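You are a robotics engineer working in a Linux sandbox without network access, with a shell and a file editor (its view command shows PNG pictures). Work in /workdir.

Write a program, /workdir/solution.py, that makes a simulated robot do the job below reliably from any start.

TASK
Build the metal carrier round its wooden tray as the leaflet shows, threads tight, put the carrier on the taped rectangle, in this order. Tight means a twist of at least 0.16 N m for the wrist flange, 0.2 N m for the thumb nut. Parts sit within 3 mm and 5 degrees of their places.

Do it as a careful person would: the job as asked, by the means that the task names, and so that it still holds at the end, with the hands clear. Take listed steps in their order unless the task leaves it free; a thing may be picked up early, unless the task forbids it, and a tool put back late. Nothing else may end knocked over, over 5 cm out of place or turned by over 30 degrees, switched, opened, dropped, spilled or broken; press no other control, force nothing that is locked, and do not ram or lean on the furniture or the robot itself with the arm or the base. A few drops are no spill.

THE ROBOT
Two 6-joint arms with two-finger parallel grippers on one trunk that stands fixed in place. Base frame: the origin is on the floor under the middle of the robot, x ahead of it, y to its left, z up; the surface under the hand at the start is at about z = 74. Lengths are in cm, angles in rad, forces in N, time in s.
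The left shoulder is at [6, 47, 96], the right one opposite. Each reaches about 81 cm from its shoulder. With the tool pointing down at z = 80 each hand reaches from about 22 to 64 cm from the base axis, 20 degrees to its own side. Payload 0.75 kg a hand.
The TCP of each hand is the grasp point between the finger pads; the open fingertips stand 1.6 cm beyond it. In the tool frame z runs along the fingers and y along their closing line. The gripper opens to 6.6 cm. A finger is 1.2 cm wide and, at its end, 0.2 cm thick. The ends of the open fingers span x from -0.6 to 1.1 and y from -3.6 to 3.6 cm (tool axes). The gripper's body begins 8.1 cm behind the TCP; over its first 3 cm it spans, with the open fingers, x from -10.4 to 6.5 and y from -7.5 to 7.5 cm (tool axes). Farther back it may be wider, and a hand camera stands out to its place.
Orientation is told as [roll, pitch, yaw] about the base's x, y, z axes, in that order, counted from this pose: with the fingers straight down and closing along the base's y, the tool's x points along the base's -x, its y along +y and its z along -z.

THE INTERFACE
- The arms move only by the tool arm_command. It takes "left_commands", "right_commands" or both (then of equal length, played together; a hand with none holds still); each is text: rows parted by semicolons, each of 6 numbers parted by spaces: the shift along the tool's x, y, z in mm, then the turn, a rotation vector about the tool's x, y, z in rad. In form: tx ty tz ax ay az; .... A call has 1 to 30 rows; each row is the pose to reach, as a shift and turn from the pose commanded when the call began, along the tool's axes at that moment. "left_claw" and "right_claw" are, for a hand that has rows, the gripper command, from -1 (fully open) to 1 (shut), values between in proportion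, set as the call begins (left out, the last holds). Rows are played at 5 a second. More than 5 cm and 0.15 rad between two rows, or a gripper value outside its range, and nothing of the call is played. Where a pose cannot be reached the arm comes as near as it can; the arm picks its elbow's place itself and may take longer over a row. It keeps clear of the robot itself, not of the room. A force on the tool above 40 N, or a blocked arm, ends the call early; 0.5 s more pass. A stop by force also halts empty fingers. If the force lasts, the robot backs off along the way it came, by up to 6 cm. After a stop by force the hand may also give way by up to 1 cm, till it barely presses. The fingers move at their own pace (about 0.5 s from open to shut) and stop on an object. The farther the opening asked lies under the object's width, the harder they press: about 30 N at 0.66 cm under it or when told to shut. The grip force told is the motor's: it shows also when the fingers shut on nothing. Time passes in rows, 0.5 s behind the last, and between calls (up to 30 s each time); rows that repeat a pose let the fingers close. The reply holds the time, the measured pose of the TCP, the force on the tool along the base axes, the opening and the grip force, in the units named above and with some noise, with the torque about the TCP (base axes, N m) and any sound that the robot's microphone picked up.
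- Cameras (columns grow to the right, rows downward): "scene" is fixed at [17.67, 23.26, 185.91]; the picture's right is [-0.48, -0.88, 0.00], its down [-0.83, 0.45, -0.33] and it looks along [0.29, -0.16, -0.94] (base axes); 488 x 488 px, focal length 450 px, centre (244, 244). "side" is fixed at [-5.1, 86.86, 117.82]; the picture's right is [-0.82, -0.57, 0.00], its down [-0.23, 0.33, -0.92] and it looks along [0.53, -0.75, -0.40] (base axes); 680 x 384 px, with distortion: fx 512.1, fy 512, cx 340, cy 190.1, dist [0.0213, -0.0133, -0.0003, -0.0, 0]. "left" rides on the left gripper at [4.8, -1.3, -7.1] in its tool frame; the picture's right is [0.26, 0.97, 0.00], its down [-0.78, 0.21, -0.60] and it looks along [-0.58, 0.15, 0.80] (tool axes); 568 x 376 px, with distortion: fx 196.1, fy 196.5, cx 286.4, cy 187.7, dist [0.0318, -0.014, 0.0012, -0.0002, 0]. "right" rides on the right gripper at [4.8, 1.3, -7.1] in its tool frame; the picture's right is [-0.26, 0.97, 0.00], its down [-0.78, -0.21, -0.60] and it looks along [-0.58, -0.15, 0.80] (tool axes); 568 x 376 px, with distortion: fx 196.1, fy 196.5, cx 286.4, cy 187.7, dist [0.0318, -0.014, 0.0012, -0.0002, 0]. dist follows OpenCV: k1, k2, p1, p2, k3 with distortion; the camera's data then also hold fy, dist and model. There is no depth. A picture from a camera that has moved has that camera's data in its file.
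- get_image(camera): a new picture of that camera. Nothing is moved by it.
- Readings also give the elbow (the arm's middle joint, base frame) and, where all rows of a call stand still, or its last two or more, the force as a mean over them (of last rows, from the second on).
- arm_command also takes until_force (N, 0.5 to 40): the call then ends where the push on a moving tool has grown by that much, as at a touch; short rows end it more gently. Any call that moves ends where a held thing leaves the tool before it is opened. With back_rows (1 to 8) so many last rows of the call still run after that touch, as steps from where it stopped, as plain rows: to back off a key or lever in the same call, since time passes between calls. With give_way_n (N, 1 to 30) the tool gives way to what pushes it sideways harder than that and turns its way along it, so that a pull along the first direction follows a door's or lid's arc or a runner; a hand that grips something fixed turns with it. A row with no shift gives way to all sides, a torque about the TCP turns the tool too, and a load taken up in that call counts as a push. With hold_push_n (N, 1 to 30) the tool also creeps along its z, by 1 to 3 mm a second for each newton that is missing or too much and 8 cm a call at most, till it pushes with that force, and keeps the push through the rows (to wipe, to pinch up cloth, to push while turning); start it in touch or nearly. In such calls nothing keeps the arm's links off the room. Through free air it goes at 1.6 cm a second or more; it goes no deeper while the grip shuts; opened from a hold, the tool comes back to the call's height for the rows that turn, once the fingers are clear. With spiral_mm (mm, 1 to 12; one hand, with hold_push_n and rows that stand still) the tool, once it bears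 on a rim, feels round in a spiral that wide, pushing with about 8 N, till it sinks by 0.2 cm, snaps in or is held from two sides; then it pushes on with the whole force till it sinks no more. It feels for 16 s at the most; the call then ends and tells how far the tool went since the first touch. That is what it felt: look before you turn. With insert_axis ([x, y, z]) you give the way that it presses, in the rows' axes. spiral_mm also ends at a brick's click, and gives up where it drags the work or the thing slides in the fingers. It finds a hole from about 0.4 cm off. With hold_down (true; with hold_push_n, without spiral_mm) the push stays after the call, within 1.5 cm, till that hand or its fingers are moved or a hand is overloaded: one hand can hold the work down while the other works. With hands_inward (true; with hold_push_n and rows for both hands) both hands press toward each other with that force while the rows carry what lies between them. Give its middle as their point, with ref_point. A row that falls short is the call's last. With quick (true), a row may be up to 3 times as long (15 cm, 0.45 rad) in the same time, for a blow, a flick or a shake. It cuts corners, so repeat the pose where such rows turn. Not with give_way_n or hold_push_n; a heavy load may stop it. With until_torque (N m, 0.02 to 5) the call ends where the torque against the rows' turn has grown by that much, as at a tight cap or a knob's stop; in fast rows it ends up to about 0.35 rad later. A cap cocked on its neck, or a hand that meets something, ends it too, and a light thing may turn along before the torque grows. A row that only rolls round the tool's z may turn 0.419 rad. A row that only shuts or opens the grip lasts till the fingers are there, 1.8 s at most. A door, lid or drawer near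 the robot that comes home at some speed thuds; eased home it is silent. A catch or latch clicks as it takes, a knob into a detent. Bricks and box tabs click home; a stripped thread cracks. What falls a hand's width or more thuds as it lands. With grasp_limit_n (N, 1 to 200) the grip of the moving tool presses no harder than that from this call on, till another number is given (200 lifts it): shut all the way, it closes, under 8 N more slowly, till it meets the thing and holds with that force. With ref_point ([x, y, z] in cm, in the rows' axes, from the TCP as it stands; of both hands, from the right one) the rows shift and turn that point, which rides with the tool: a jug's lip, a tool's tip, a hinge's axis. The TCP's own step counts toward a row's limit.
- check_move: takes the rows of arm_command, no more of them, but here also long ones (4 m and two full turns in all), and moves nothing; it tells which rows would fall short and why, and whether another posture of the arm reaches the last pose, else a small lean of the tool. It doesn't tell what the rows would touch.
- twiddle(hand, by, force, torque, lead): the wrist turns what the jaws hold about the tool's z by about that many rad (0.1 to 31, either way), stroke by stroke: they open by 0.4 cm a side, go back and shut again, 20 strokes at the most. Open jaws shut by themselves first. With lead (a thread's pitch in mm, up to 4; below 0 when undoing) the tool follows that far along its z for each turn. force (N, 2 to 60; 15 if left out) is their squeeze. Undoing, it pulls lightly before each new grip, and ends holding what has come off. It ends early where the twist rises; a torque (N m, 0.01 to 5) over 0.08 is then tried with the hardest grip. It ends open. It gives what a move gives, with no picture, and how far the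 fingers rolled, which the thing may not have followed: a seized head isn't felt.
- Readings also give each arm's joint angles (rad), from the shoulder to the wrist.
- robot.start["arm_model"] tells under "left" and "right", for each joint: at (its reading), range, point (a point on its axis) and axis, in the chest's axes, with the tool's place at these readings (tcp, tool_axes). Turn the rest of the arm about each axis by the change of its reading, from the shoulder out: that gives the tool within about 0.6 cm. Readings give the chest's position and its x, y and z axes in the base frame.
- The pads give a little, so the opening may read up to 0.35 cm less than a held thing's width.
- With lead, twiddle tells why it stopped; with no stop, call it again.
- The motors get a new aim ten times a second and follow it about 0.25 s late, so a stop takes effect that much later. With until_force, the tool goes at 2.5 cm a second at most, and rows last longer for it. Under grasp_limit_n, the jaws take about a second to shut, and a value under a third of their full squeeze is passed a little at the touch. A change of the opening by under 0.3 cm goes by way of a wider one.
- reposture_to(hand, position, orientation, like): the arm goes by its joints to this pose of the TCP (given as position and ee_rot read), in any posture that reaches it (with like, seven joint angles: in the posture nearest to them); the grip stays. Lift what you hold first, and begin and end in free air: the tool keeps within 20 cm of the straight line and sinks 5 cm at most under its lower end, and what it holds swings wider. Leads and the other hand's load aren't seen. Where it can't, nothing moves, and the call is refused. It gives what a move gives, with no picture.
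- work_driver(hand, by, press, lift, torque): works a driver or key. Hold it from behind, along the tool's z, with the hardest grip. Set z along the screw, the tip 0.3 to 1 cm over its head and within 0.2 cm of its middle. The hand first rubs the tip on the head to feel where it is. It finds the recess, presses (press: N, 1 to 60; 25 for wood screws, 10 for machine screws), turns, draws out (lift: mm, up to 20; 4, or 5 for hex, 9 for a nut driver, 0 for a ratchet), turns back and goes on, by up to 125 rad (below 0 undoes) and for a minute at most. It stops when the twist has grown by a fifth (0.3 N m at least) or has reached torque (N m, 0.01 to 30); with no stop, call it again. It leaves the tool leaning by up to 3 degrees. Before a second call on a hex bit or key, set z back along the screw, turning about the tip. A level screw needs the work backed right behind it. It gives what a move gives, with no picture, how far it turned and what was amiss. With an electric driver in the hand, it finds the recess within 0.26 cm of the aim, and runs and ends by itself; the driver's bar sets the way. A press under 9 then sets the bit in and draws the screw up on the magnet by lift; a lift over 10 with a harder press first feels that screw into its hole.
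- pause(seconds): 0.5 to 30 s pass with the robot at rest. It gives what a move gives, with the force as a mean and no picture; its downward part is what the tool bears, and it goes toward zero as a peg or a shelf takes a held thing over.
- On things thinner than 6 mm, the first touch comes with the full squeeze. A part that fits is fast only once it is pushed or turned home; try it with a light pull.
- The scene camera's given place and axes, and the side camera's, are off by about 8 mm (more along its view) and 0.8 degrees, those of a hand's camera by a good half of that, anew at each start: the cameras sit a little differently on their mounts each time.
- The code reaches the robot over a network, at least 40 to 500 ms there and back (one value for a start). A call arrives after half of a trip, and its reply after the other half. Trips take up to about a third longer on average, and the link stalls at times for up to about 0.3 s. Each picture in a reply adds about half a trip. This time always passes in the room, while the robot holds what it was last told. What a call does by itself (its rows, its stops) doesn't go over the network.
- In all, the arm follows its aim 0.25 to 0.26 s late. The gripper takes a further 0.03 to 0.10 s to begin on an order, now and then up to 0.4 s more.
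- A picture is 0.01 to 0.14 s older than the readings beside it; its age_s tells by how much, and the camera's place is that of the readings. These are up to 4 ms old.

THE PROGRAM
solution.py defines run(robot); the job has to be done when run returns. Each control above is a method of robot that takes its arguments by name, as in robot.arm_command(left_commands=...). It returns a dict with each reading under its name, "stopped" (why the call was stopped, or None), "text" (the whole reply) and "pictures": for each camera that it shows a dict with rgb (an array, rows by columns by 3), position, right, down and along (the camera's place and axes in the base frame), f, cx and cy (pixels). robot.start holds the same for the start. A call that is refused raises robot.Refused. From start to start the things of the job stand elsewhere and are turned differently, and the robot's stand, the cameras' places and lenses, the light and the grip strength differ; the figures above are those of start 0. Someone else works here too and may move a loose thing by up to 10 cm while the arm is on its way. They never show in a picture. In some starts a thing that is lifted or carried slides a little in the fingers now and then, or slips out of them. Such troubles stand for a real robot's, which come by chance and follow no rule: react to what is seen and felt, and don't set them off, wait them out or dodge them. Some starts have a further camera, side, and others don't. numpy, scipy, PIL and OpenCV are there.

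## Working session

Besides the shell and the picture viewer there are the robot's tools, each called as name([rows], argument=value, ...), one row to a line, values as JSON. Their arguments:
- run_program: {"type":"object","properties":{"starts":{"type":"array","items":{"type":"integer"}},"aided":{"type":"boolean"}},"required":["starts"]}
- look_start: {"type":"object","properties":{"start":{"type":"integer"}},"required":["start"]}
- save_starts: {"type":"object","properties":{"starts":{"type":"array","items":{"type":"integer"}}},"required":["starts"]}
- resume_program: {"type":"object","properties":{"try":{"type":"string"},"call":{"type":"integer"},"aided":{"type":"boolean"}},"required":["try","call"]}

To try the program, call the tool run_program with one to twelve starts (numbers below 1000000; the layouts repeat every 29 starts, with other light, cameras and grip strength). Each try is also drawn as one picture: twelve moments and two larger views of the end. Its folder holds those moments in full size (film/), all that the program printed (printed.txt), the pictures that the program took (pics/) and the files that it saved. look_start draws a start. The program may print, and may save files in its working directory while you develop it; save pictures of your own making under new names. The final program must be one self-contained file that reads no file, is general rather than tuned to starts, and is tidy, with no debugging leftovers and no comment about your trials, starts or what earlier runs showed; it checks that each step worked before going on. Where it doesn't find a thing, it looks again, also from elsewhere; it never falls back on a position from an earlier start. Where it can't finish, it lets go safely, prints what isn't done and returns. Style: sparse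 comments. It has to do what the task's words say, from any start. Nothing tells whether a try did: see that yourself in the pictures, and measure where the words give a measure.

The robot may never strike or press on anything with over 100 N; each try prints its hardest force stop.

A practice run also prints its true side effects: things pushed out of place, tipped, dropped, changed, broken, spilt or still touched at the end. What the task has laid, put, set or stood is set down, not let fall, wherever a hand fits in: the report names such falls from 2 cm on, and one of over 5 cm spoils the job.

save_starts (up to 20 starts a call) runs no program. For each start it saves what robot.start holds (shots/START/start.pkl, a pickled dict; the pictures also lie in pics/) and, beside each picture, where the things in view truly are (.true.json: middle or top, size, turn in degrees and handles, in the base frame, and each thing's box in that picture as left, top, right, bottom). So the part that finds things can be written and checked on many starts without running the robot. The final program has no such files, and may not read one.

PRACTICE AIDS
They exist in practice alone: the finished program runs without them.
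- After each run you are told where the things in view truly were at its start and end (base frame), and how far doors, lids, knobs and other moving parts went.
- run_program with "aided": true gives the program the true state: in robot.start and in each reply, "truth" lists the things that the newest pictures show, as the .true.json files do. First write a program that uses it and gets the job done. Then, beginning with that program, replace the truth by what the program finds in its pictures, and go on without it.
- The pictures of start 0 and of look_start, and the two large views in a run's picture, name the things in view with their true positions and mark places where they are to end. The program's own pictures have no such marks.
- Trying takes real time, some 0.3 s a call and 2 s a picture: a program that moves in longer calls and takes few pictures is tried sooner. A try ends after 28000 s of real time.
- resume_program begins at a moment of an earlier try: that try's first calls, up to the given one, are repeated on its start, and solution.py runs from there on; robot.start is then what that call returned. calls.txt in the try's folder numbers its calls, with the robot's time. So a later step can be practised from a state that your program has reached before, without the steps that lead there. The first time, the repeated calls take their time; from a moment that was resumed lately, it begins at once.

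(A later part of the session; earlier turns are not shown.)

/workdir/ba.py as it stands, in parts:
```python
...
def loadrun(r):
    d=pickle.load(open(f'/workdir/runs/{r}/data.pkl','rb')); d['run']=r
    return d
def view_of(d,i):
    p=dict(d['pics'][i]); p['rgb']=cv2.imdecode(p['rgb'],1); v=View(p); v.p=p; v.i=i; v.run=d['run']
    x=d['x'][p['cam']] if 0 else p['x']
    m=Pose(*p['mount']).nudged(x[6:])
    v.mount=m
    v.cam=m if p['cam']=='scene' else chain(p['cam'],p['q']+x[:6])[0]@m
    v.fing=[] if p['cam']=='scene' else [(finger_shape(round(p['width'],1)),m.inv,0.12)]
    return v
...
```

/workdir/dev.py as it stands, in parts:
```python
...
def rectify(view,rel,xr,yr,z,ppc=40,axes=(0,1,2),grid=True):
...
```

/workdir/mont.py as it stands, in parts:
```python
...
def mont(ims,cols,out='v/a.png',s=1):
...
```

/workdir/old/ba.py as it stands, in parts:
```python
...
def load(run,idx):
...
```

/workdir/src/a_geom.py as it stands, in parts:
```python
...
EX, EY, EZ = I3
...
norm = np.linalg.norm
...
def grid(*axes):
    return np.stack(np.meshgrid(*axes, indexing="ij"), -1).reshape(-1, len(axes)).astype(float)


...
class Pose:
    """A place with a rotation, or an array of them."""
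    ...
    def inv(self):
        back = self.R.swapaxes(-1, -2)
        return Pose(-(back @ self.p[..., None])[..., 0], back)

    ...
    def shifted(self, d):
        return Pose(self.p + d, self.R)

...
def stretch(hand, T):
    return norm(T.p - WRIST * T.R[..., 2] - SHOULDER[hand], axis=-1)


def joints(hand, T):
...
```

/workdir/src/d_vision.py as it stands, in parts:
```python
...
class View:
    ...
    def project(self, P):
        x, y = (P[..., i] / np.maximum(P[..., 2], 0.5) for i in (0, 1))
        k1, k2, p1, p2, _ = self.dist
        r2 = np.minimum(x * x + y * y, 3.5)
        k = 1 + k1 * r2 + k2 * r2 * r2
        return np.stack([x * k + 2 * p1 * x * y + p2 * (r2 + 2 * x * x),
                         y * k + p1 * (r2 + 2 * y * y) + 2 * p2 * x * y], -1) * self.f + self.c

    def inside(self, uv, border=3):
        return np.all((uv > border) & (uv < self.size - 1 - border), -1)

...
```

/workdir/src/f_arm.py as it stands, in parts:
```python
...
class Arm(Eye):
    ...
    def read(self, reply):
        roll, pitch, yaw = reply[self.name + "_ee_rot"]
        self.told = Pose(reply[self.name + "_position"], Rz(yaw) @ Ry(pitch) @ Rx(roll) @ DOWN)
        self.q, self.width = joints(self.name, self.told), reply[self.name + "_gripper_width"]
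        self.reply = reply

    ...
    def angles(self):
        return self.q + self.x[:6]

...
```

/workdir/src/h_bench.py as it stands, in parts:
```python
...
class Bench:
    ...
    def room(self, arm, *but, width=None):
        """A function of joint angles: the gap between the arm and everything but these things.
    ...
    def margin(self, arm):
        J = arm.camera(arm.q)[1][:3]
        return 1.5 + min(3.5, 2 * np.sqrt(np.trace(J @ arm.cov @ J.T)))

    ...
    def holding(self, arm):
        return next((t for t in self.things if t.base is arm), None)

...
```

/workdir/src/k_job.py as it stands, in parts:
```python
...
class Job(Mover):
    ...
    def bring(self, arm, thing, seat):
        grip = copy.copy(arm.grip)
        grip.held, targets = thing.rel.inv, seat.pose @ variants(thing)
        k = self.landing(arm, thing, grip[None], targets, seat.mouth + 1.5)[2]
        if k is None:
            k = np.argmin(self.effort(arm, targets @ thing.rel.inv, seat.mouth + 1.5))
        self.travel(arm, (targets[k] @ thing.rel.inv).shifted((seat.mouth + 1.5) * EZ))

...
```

View /workdir/v/a.png

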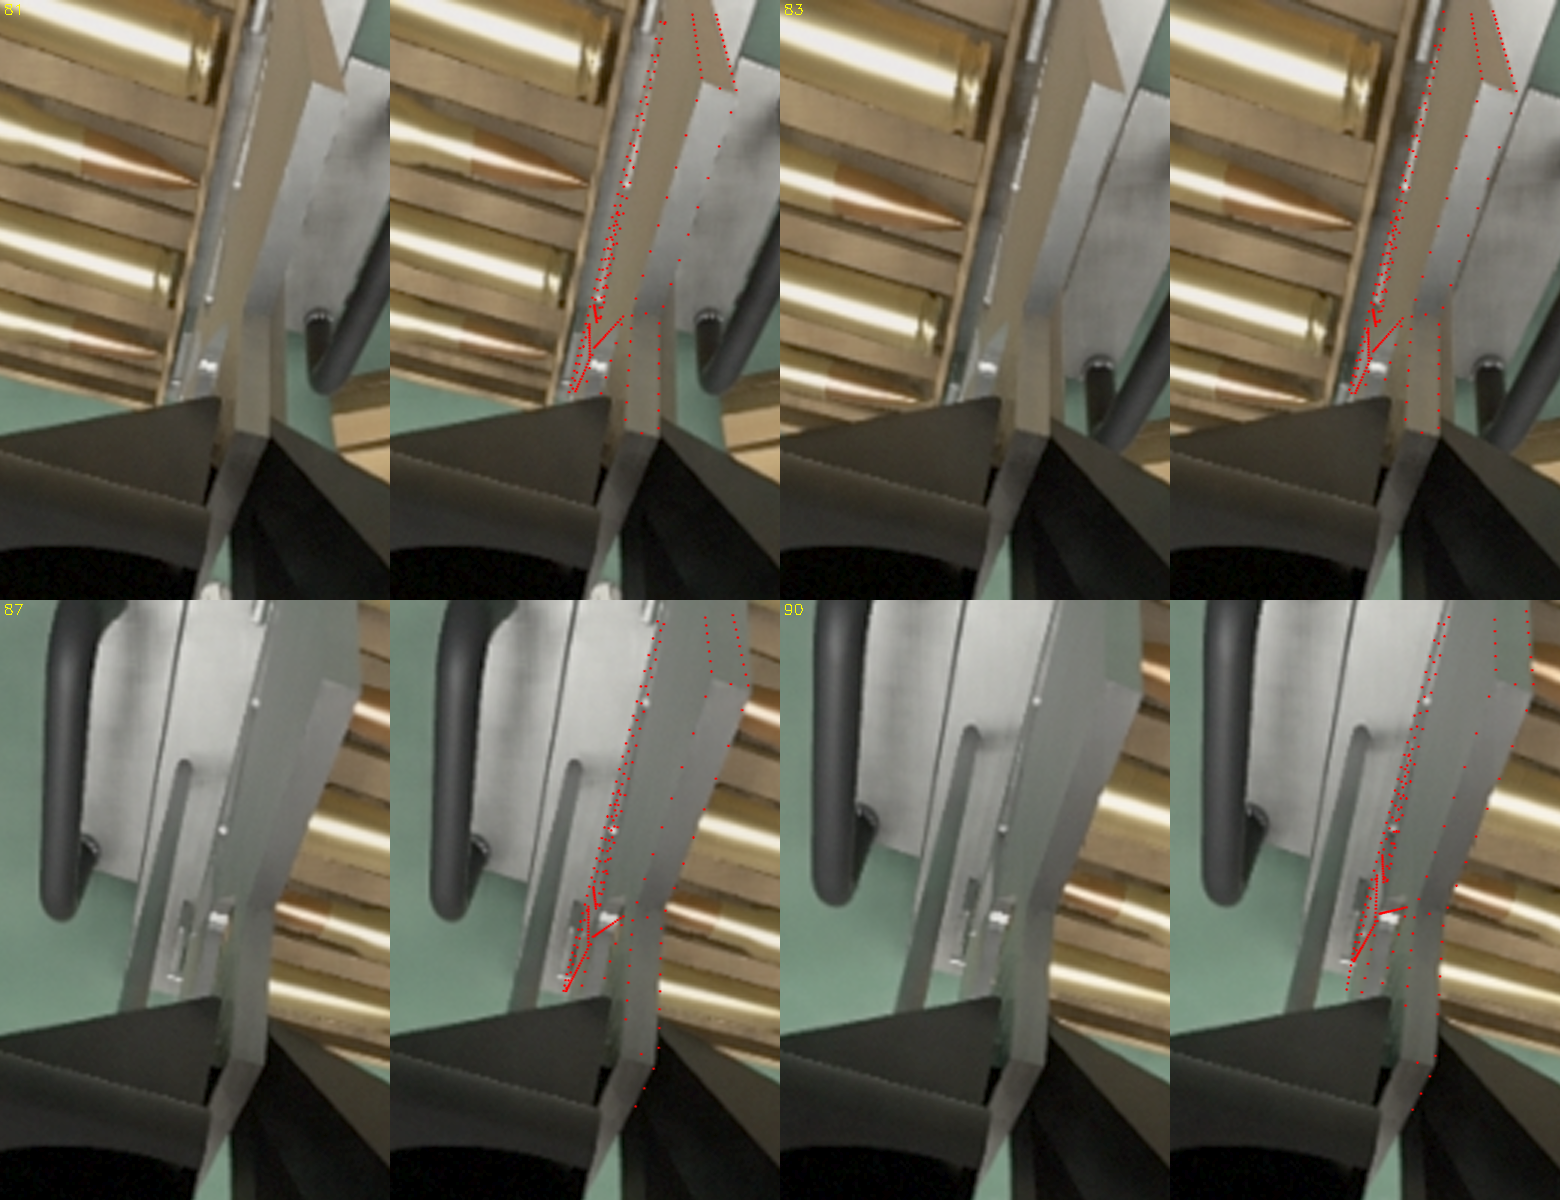

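View /workdir/v/b.png

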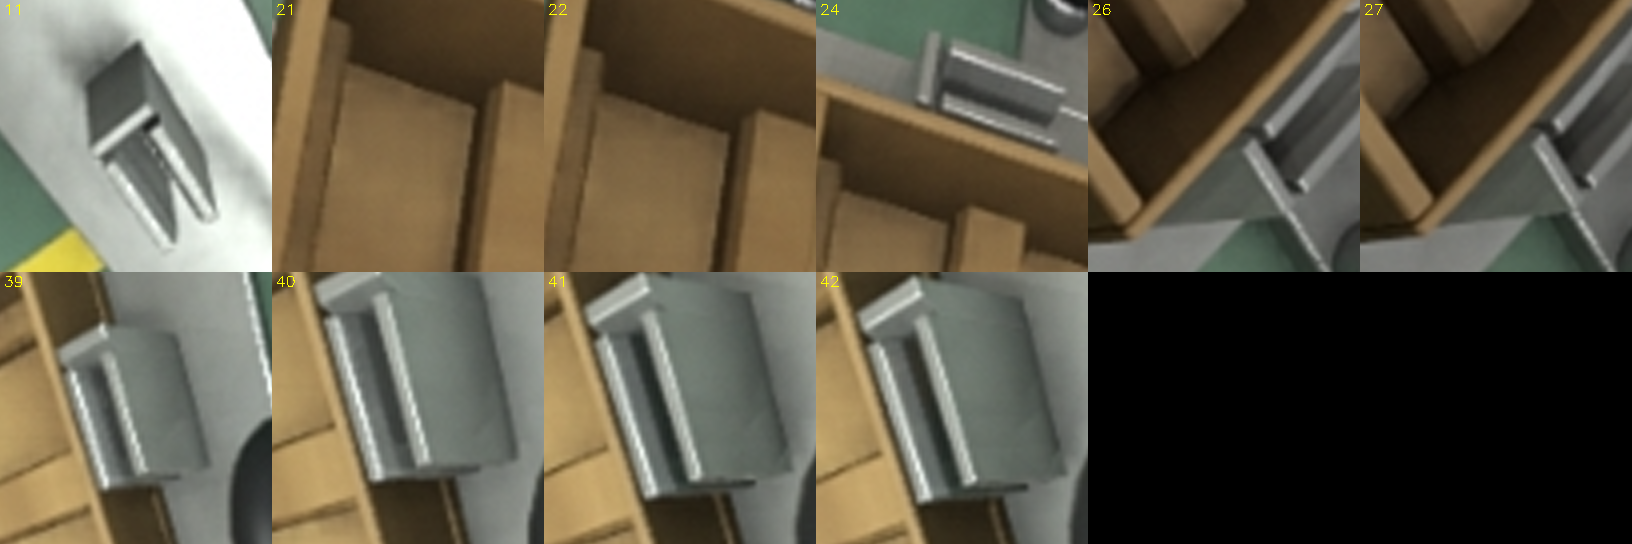

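```bash
cd /workdir && cat >> ba.py <<'EOF'
def calls(run,a,b,hand='left',name=None):
    d=loadrun(run)
    for n,(k,args,r) in enumerate(d['calls'],1):
        if a<=n<=b:
            T=[(t.get('centre'),t.get('yaw'),t.get('tilt')) for t in r.get('truth',[]) if name and name in t['name']]
            if T and hand+'_position' in r: T=min(T,key=lambda t:norm(np.array(t[0])-r[hand+'_position']))
            print(n,k[:5],'%.1f'%r.get('time',0),{x[-6:]:(y.count(';')+1 if 'commands' in x else np.round(y,2) if isinstance(y,float) else y) for x,y in args.items()},*[r.get(hand+'_'+x) for x in('position','gripper_width','finger_force','force')],r.get('stopped') or '',T or '')
class FakeRobot:
    Refused=ValueError
def unsnap(run,n):
    class Un(pickle.Unpickler):
        def persistent_load(s,p): return FakeRobot() if p=='robot' else globals().get(p) or getattr(sys.modules['dev'],p)
    return Un(open('/workdir/runs/%s/snap%04d.pkl'%(run,n),'rb')).load()
EOF
python - <<'EOF' | sed 's/np.float64//g'
from ba import *
calls('008_start12',271,278,name='cartridge'); calls('008_start8',86,91,name='tray'); calls('008_start8',98,101,name='tray'); calls('008_start0',303,310,name='plate')
print(open('runs/008_start12/calls.txt').read().split('\n')[275:279])
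for run,n,si in (('008_start12',146,1),('008_start8',101,None)):
    B=unsnap(run,n); arm=B.left; t=B.holding(arm); seat=B.grooves[si] if si else B.tray_seat
    def trav(a,goal):
        q=joints(a.name,goal); room=B.room(a); print('start',a.angles,room(a.angles[None]),'goal',q,room(q[None]),'margin',B.margin(a),stretch('left',goal))
        print(np.round(room(np.linspace(a.angles,q,30)),1))
        for h in (1,2,4,8,12,16): print(h,[ (round(float(stretch('left',T.shifted(h*EZ))),1),np.round(room(joints('left',T.shifted(h*EZ))[None]),2)) for T in (a.pose,goal)])
    B.travel=trav; B.bring(arm,t,seat)
EOF
```

```text
271 arm_c 596.9 {'mmands': 3, 't_claw': (0.12)} [37.38, 12.97, 79.92] 2.87 0.2 [-5.0, 6.0, -1.0]  ([37.9, 15.4, 75.7], 173.0, 91)
272 arm_c 598.3 {'mmands': 2} [37.28, 12.05, 79.51] 2.87 0.1 [1.6, -2.0, 4.0]  ([37.9, 15.4, 75.7], 173.0, 91)
273 get_i 0.0 {'camera': 'left'} None None None None  [([28.3, 41.7, 75.4], 2.0, 91), ([37.9, 15.4, 75.7], 173.0, 91), ([34.4, 16.4, 75.7], -7.0, 91), ([31.0, 16.6, 75.7], 178.0, 91), ([27.8, 17.2, 75.7], -8.0, 91)]
274 arm_c 600.5 {'mmands': 3} [37.17, 11.73, 78.52] 2.87 0.0 [-7.7, 9.5, 4.0]  ([37.9, 15.4, 75.7], 173.0, 91)
275 arm_c 602.3 {'mmands': 5} [37.27, 11.73, 76.85] 2.87 0.1 [-6.9, 7.9, 4.2]  ([37.9, 15.4, 75.7], 173.0, 91)
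276 arm_c 604.1 {'mmands': 5, 'imit_n': 200, 't_claw': (1.0)} [37.27, 11.7, 76.86] 1.84 27.9 [-3.7, 5.6, 0.1]  ([38.1, 15.4, 75.7], 174.0, 91)
277 arm_c 607.5 {'mmands': 11} [37.33, 11.72, 79.99] 0.0 21.7 [-5.9, 6.3, -0.5] stopped in row 11 (left hand): the held thing left the tool; the commanded pose is now the measured one ([37.9, 15.5, 75.7], 173.0, 91)
278 arm_c 608.9 {'mmands': 3, 't_claw': (0.58)} [37.35, 11.64, 80.03] 1.41 0.0 [3.9, -4.7, -4.3]  ([37.9, 15.5, 75.7], 173.0, 91)
86 arm_c 186.1 {'mmands': 5} [29.91, 14.83, 76.84] 1.44 0.1 [-3.8, 5.0, 4.7]  ([38.2, 15.4, 75.1], -85.0, 0)
87 arm_c 187.4 {'mmands': 2} [29.85, 15.0, 76.74] 1.44 0.0 [0.6, 0.9, 0.0]  ([38.1, 15.4, 75.1], -85.0, 0)
88 arm_c 188.7 {'mmands': 2} [29.85, 14.86, 76.78] 1.44 0.1 [1.7, -1.2, -1.3]  ([38.1, 15.4, 75.1], -85.0, 0)
89 arm_c 190.5 {'mmands': 5, 'imit_n': 200, 't_claw': (1.0)} [29.83, 14.81, 76.84] 0.88 26.2 [0.7, -1.8, 1.1]  ([37.9, 15.3, 75.1], -85.0, 0)
90 arm_c 191.9 {'mmands': 3, 't_claw': (0.58)} [29.86, 14.75, 76.94] 1.43 0.1 [0.9, -1.5, -0.5]  ([38.2, 15.3, 75.1], -85.0, 0)
91 arm_c 194.1 {'mmands': 7} [29.94, 14.7, 79.52] 1.43 0.0 [-0.5, -0.9, -6.4]  ([38.2, 15.3, 75.1], -85.0, 0)
98 arm_c 203.2 {'mmands': 2} [29.82, 14.67, 76.79] 1.44 0.7 [-4.4, 5.0, 4.2]  ([38.1, 15.3, 75.1], -85.0, 0)
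99 arm_c 205.0 {'mmands': 5, 'imit_n': 200, 't_claw': (1.0)} [29.92, 14.54, 76.99] 0.35 25.8 [4.4, -2.9, 0.9]  ([38.3, 15.2, 75.2], -84.0, 0)
100 arm_c 208.1 {'mmands': 11} [29.89, 14.52, 79.94] 0.35 26.4 [0.0, -1.1, -8.0]  ([38.2, 15.3, 77.9], -85.0, 1)
101 get_i 0.0 {'camera': 'left'} None None None None  [([38.2, 15.3, 77.9], -85.0, 1)]
303 arm_c 579.7 {'mmands': 3} [64.15, 36.66, 91.64] 2.22 0.2 [25.1, -2.4, 1.3]  ([65.0, 34.4, 82.5], -1.0, 0)
304 arm_c 582.4 {'mmands': 10} [64.55, 36.62, 89.54] 2.22 0.1 [1.8, -0.2, 4.5]  ([65.0, 34.4, 82.5], -1.0, 0)
305 arm_c 585.2 {'mmands': 8, 'imit_n': 8, 't_claw': (1.0)} [64.64, 36.65, 89.54] 0.49 10.2 [18.9, -1.2, 2.2]  ([65.3, 34.4, 82.5], -2.0, 4)
306 arm_c 588.2 {'mmands': 12} [64.59, 36.74, 91.82] 0.38 7.1 [-3.6, -0.1, -9.9]  ([66.1, 35.5, 84.4], -1.0, 14)
307 arm_c 589.9 {'mmands': 5, 'imit_n': 200, 't_claw': (1.0)} [64.61, 36.83, 91.63] 0.34 29.8 [22.1, -2.0, 3.3]  ([66.1, 35.6, 84.3], 0.0, 14)
308 get_i 0.0 {'camera': 'left'} None None None None  [([49.1, 25.2, 81.9], 60.0, 0), ([66.1, 35.6, 84.3], 0.0, 14)]
309 arm_c 597.6 {'mmands': 30} [38.49, 11.67, 92.69] 0.34 29.5 [1.6, -2.2, 4.1]  ([40.0, 11.7, 85.0], 60.0, 9)
310 get_i 0.0 {'camera': 'left'} None None None None  [([49.1, 25.2, 81.9], 60.0, 0), ([40.0, 11.7, 85.0], 60.0, 9)]
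['276 604.1 s arm_command', '277 607.5 s arm_command', '278 608.9 s arm_command', '279 611.1 s arm_command']
start [ 0.115  0.263  2.214 -0.002  0.664 -1.463] [2.193] goal [ 0.933  0.437  1.88  -0.024  0.832  2.366] [0.619] margin 1.7109733151052868 40.356597491627504
[ 2.2  2.1  1.9  1.7  1.6  1.4  1.3  1.2  1.5  0.6 -0.6 -1.2 -1.7 -1.5 -2.2 -2.2 -2.  -2.3 -2.  -3.1 -2.7 -1.6 -1.7 -1.4 -2.1 -2.2 -2.6 -1.7 -0.8  0.6]
1 [(32.4, array([2.89])), (40.5, array([0.81]))]
2 [(32.6, array([3.7])), (40.6, array([0.9]))]
4 [(33.0, array([5.48])), (41.0, array([0.99]))]
8 [(34.2, array([8.31])), (42.0, array([3.55]))]
12 [(35.7, array([12.61])), (43.3, array([3.75]))]
16 [(37.7, array([15.38])), (45.0, array([4.69]))]
start [ 0.794  0.324  2.249  1.167  0.341 -1.753] [2.824] goal [ 1.172  0.829  1.214  0.291  0.619 -0.572] [1.535] margin 1.710335493750632 52.91328877291707
[ 2.8  2.8  2.8  2.4  1.4  0.3 -0.5 -0.  -0.3  0.1 -0.4  0.  -0.6 -0.1 -0.4 -0.3 -0.2 -0.5 -0.4 -0.7 -1.6 -1.9 -1.5 -1.4 -1.2 -0.7 -0.1  0.7  1.4  1.5]
1 [(31.4, array([3.82])), (53.0, array([2.1]))]
2 [(31.5, array([4.82])), (53.0, array([2.1]))]
4 [(31.8, array([5.94])), (53.2, array([2.1]))]
8 [(32.7, array([7.79])), (53.8, array([2.09]))]
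12 [(34.0, array([11.91])), (54.7, array([2.09]))]
16 [(35.8, array([16.13])), (55.9, array([3.06]))]
```

```bash
cd /workdir && python - <<'EOF'
from ba import *
ims=[]
for run in ('008_start0','008_start12'):
  d=loadrun(run)
  for i in range(3,46):
    v=view_of(d,i); f=[f for f in v.p['fits'] if f['i']==2 and f['part']>.2]
    if v.p['cam']=='scene' or not f: continue
    T=Pose(*f[-1]['rel']); e=T.inv.p
    for c in grid((-8.1,8.1),(-6,6),[1.5]):
        P=T(c); uv=v.project(P)
        if P[2]>3 and norm(P)<22 and v.inside(uv,25) and uv[1]<170 and abs(e[0]-c[0])>5 and (e[0]-c[0])*c[0]>0:
            ims.append(lab(rectify(v,T,sorted((np.sign(c[1])*3.8,np.sign(c[1])*8.2)),(-.4,3.6),c[0]+.61*np.sign(c[0]),80,(1,2,0)),'    %d'%i))
print(len(ims)); mont(ims[:8],4)
EOF
```

```text
8
```

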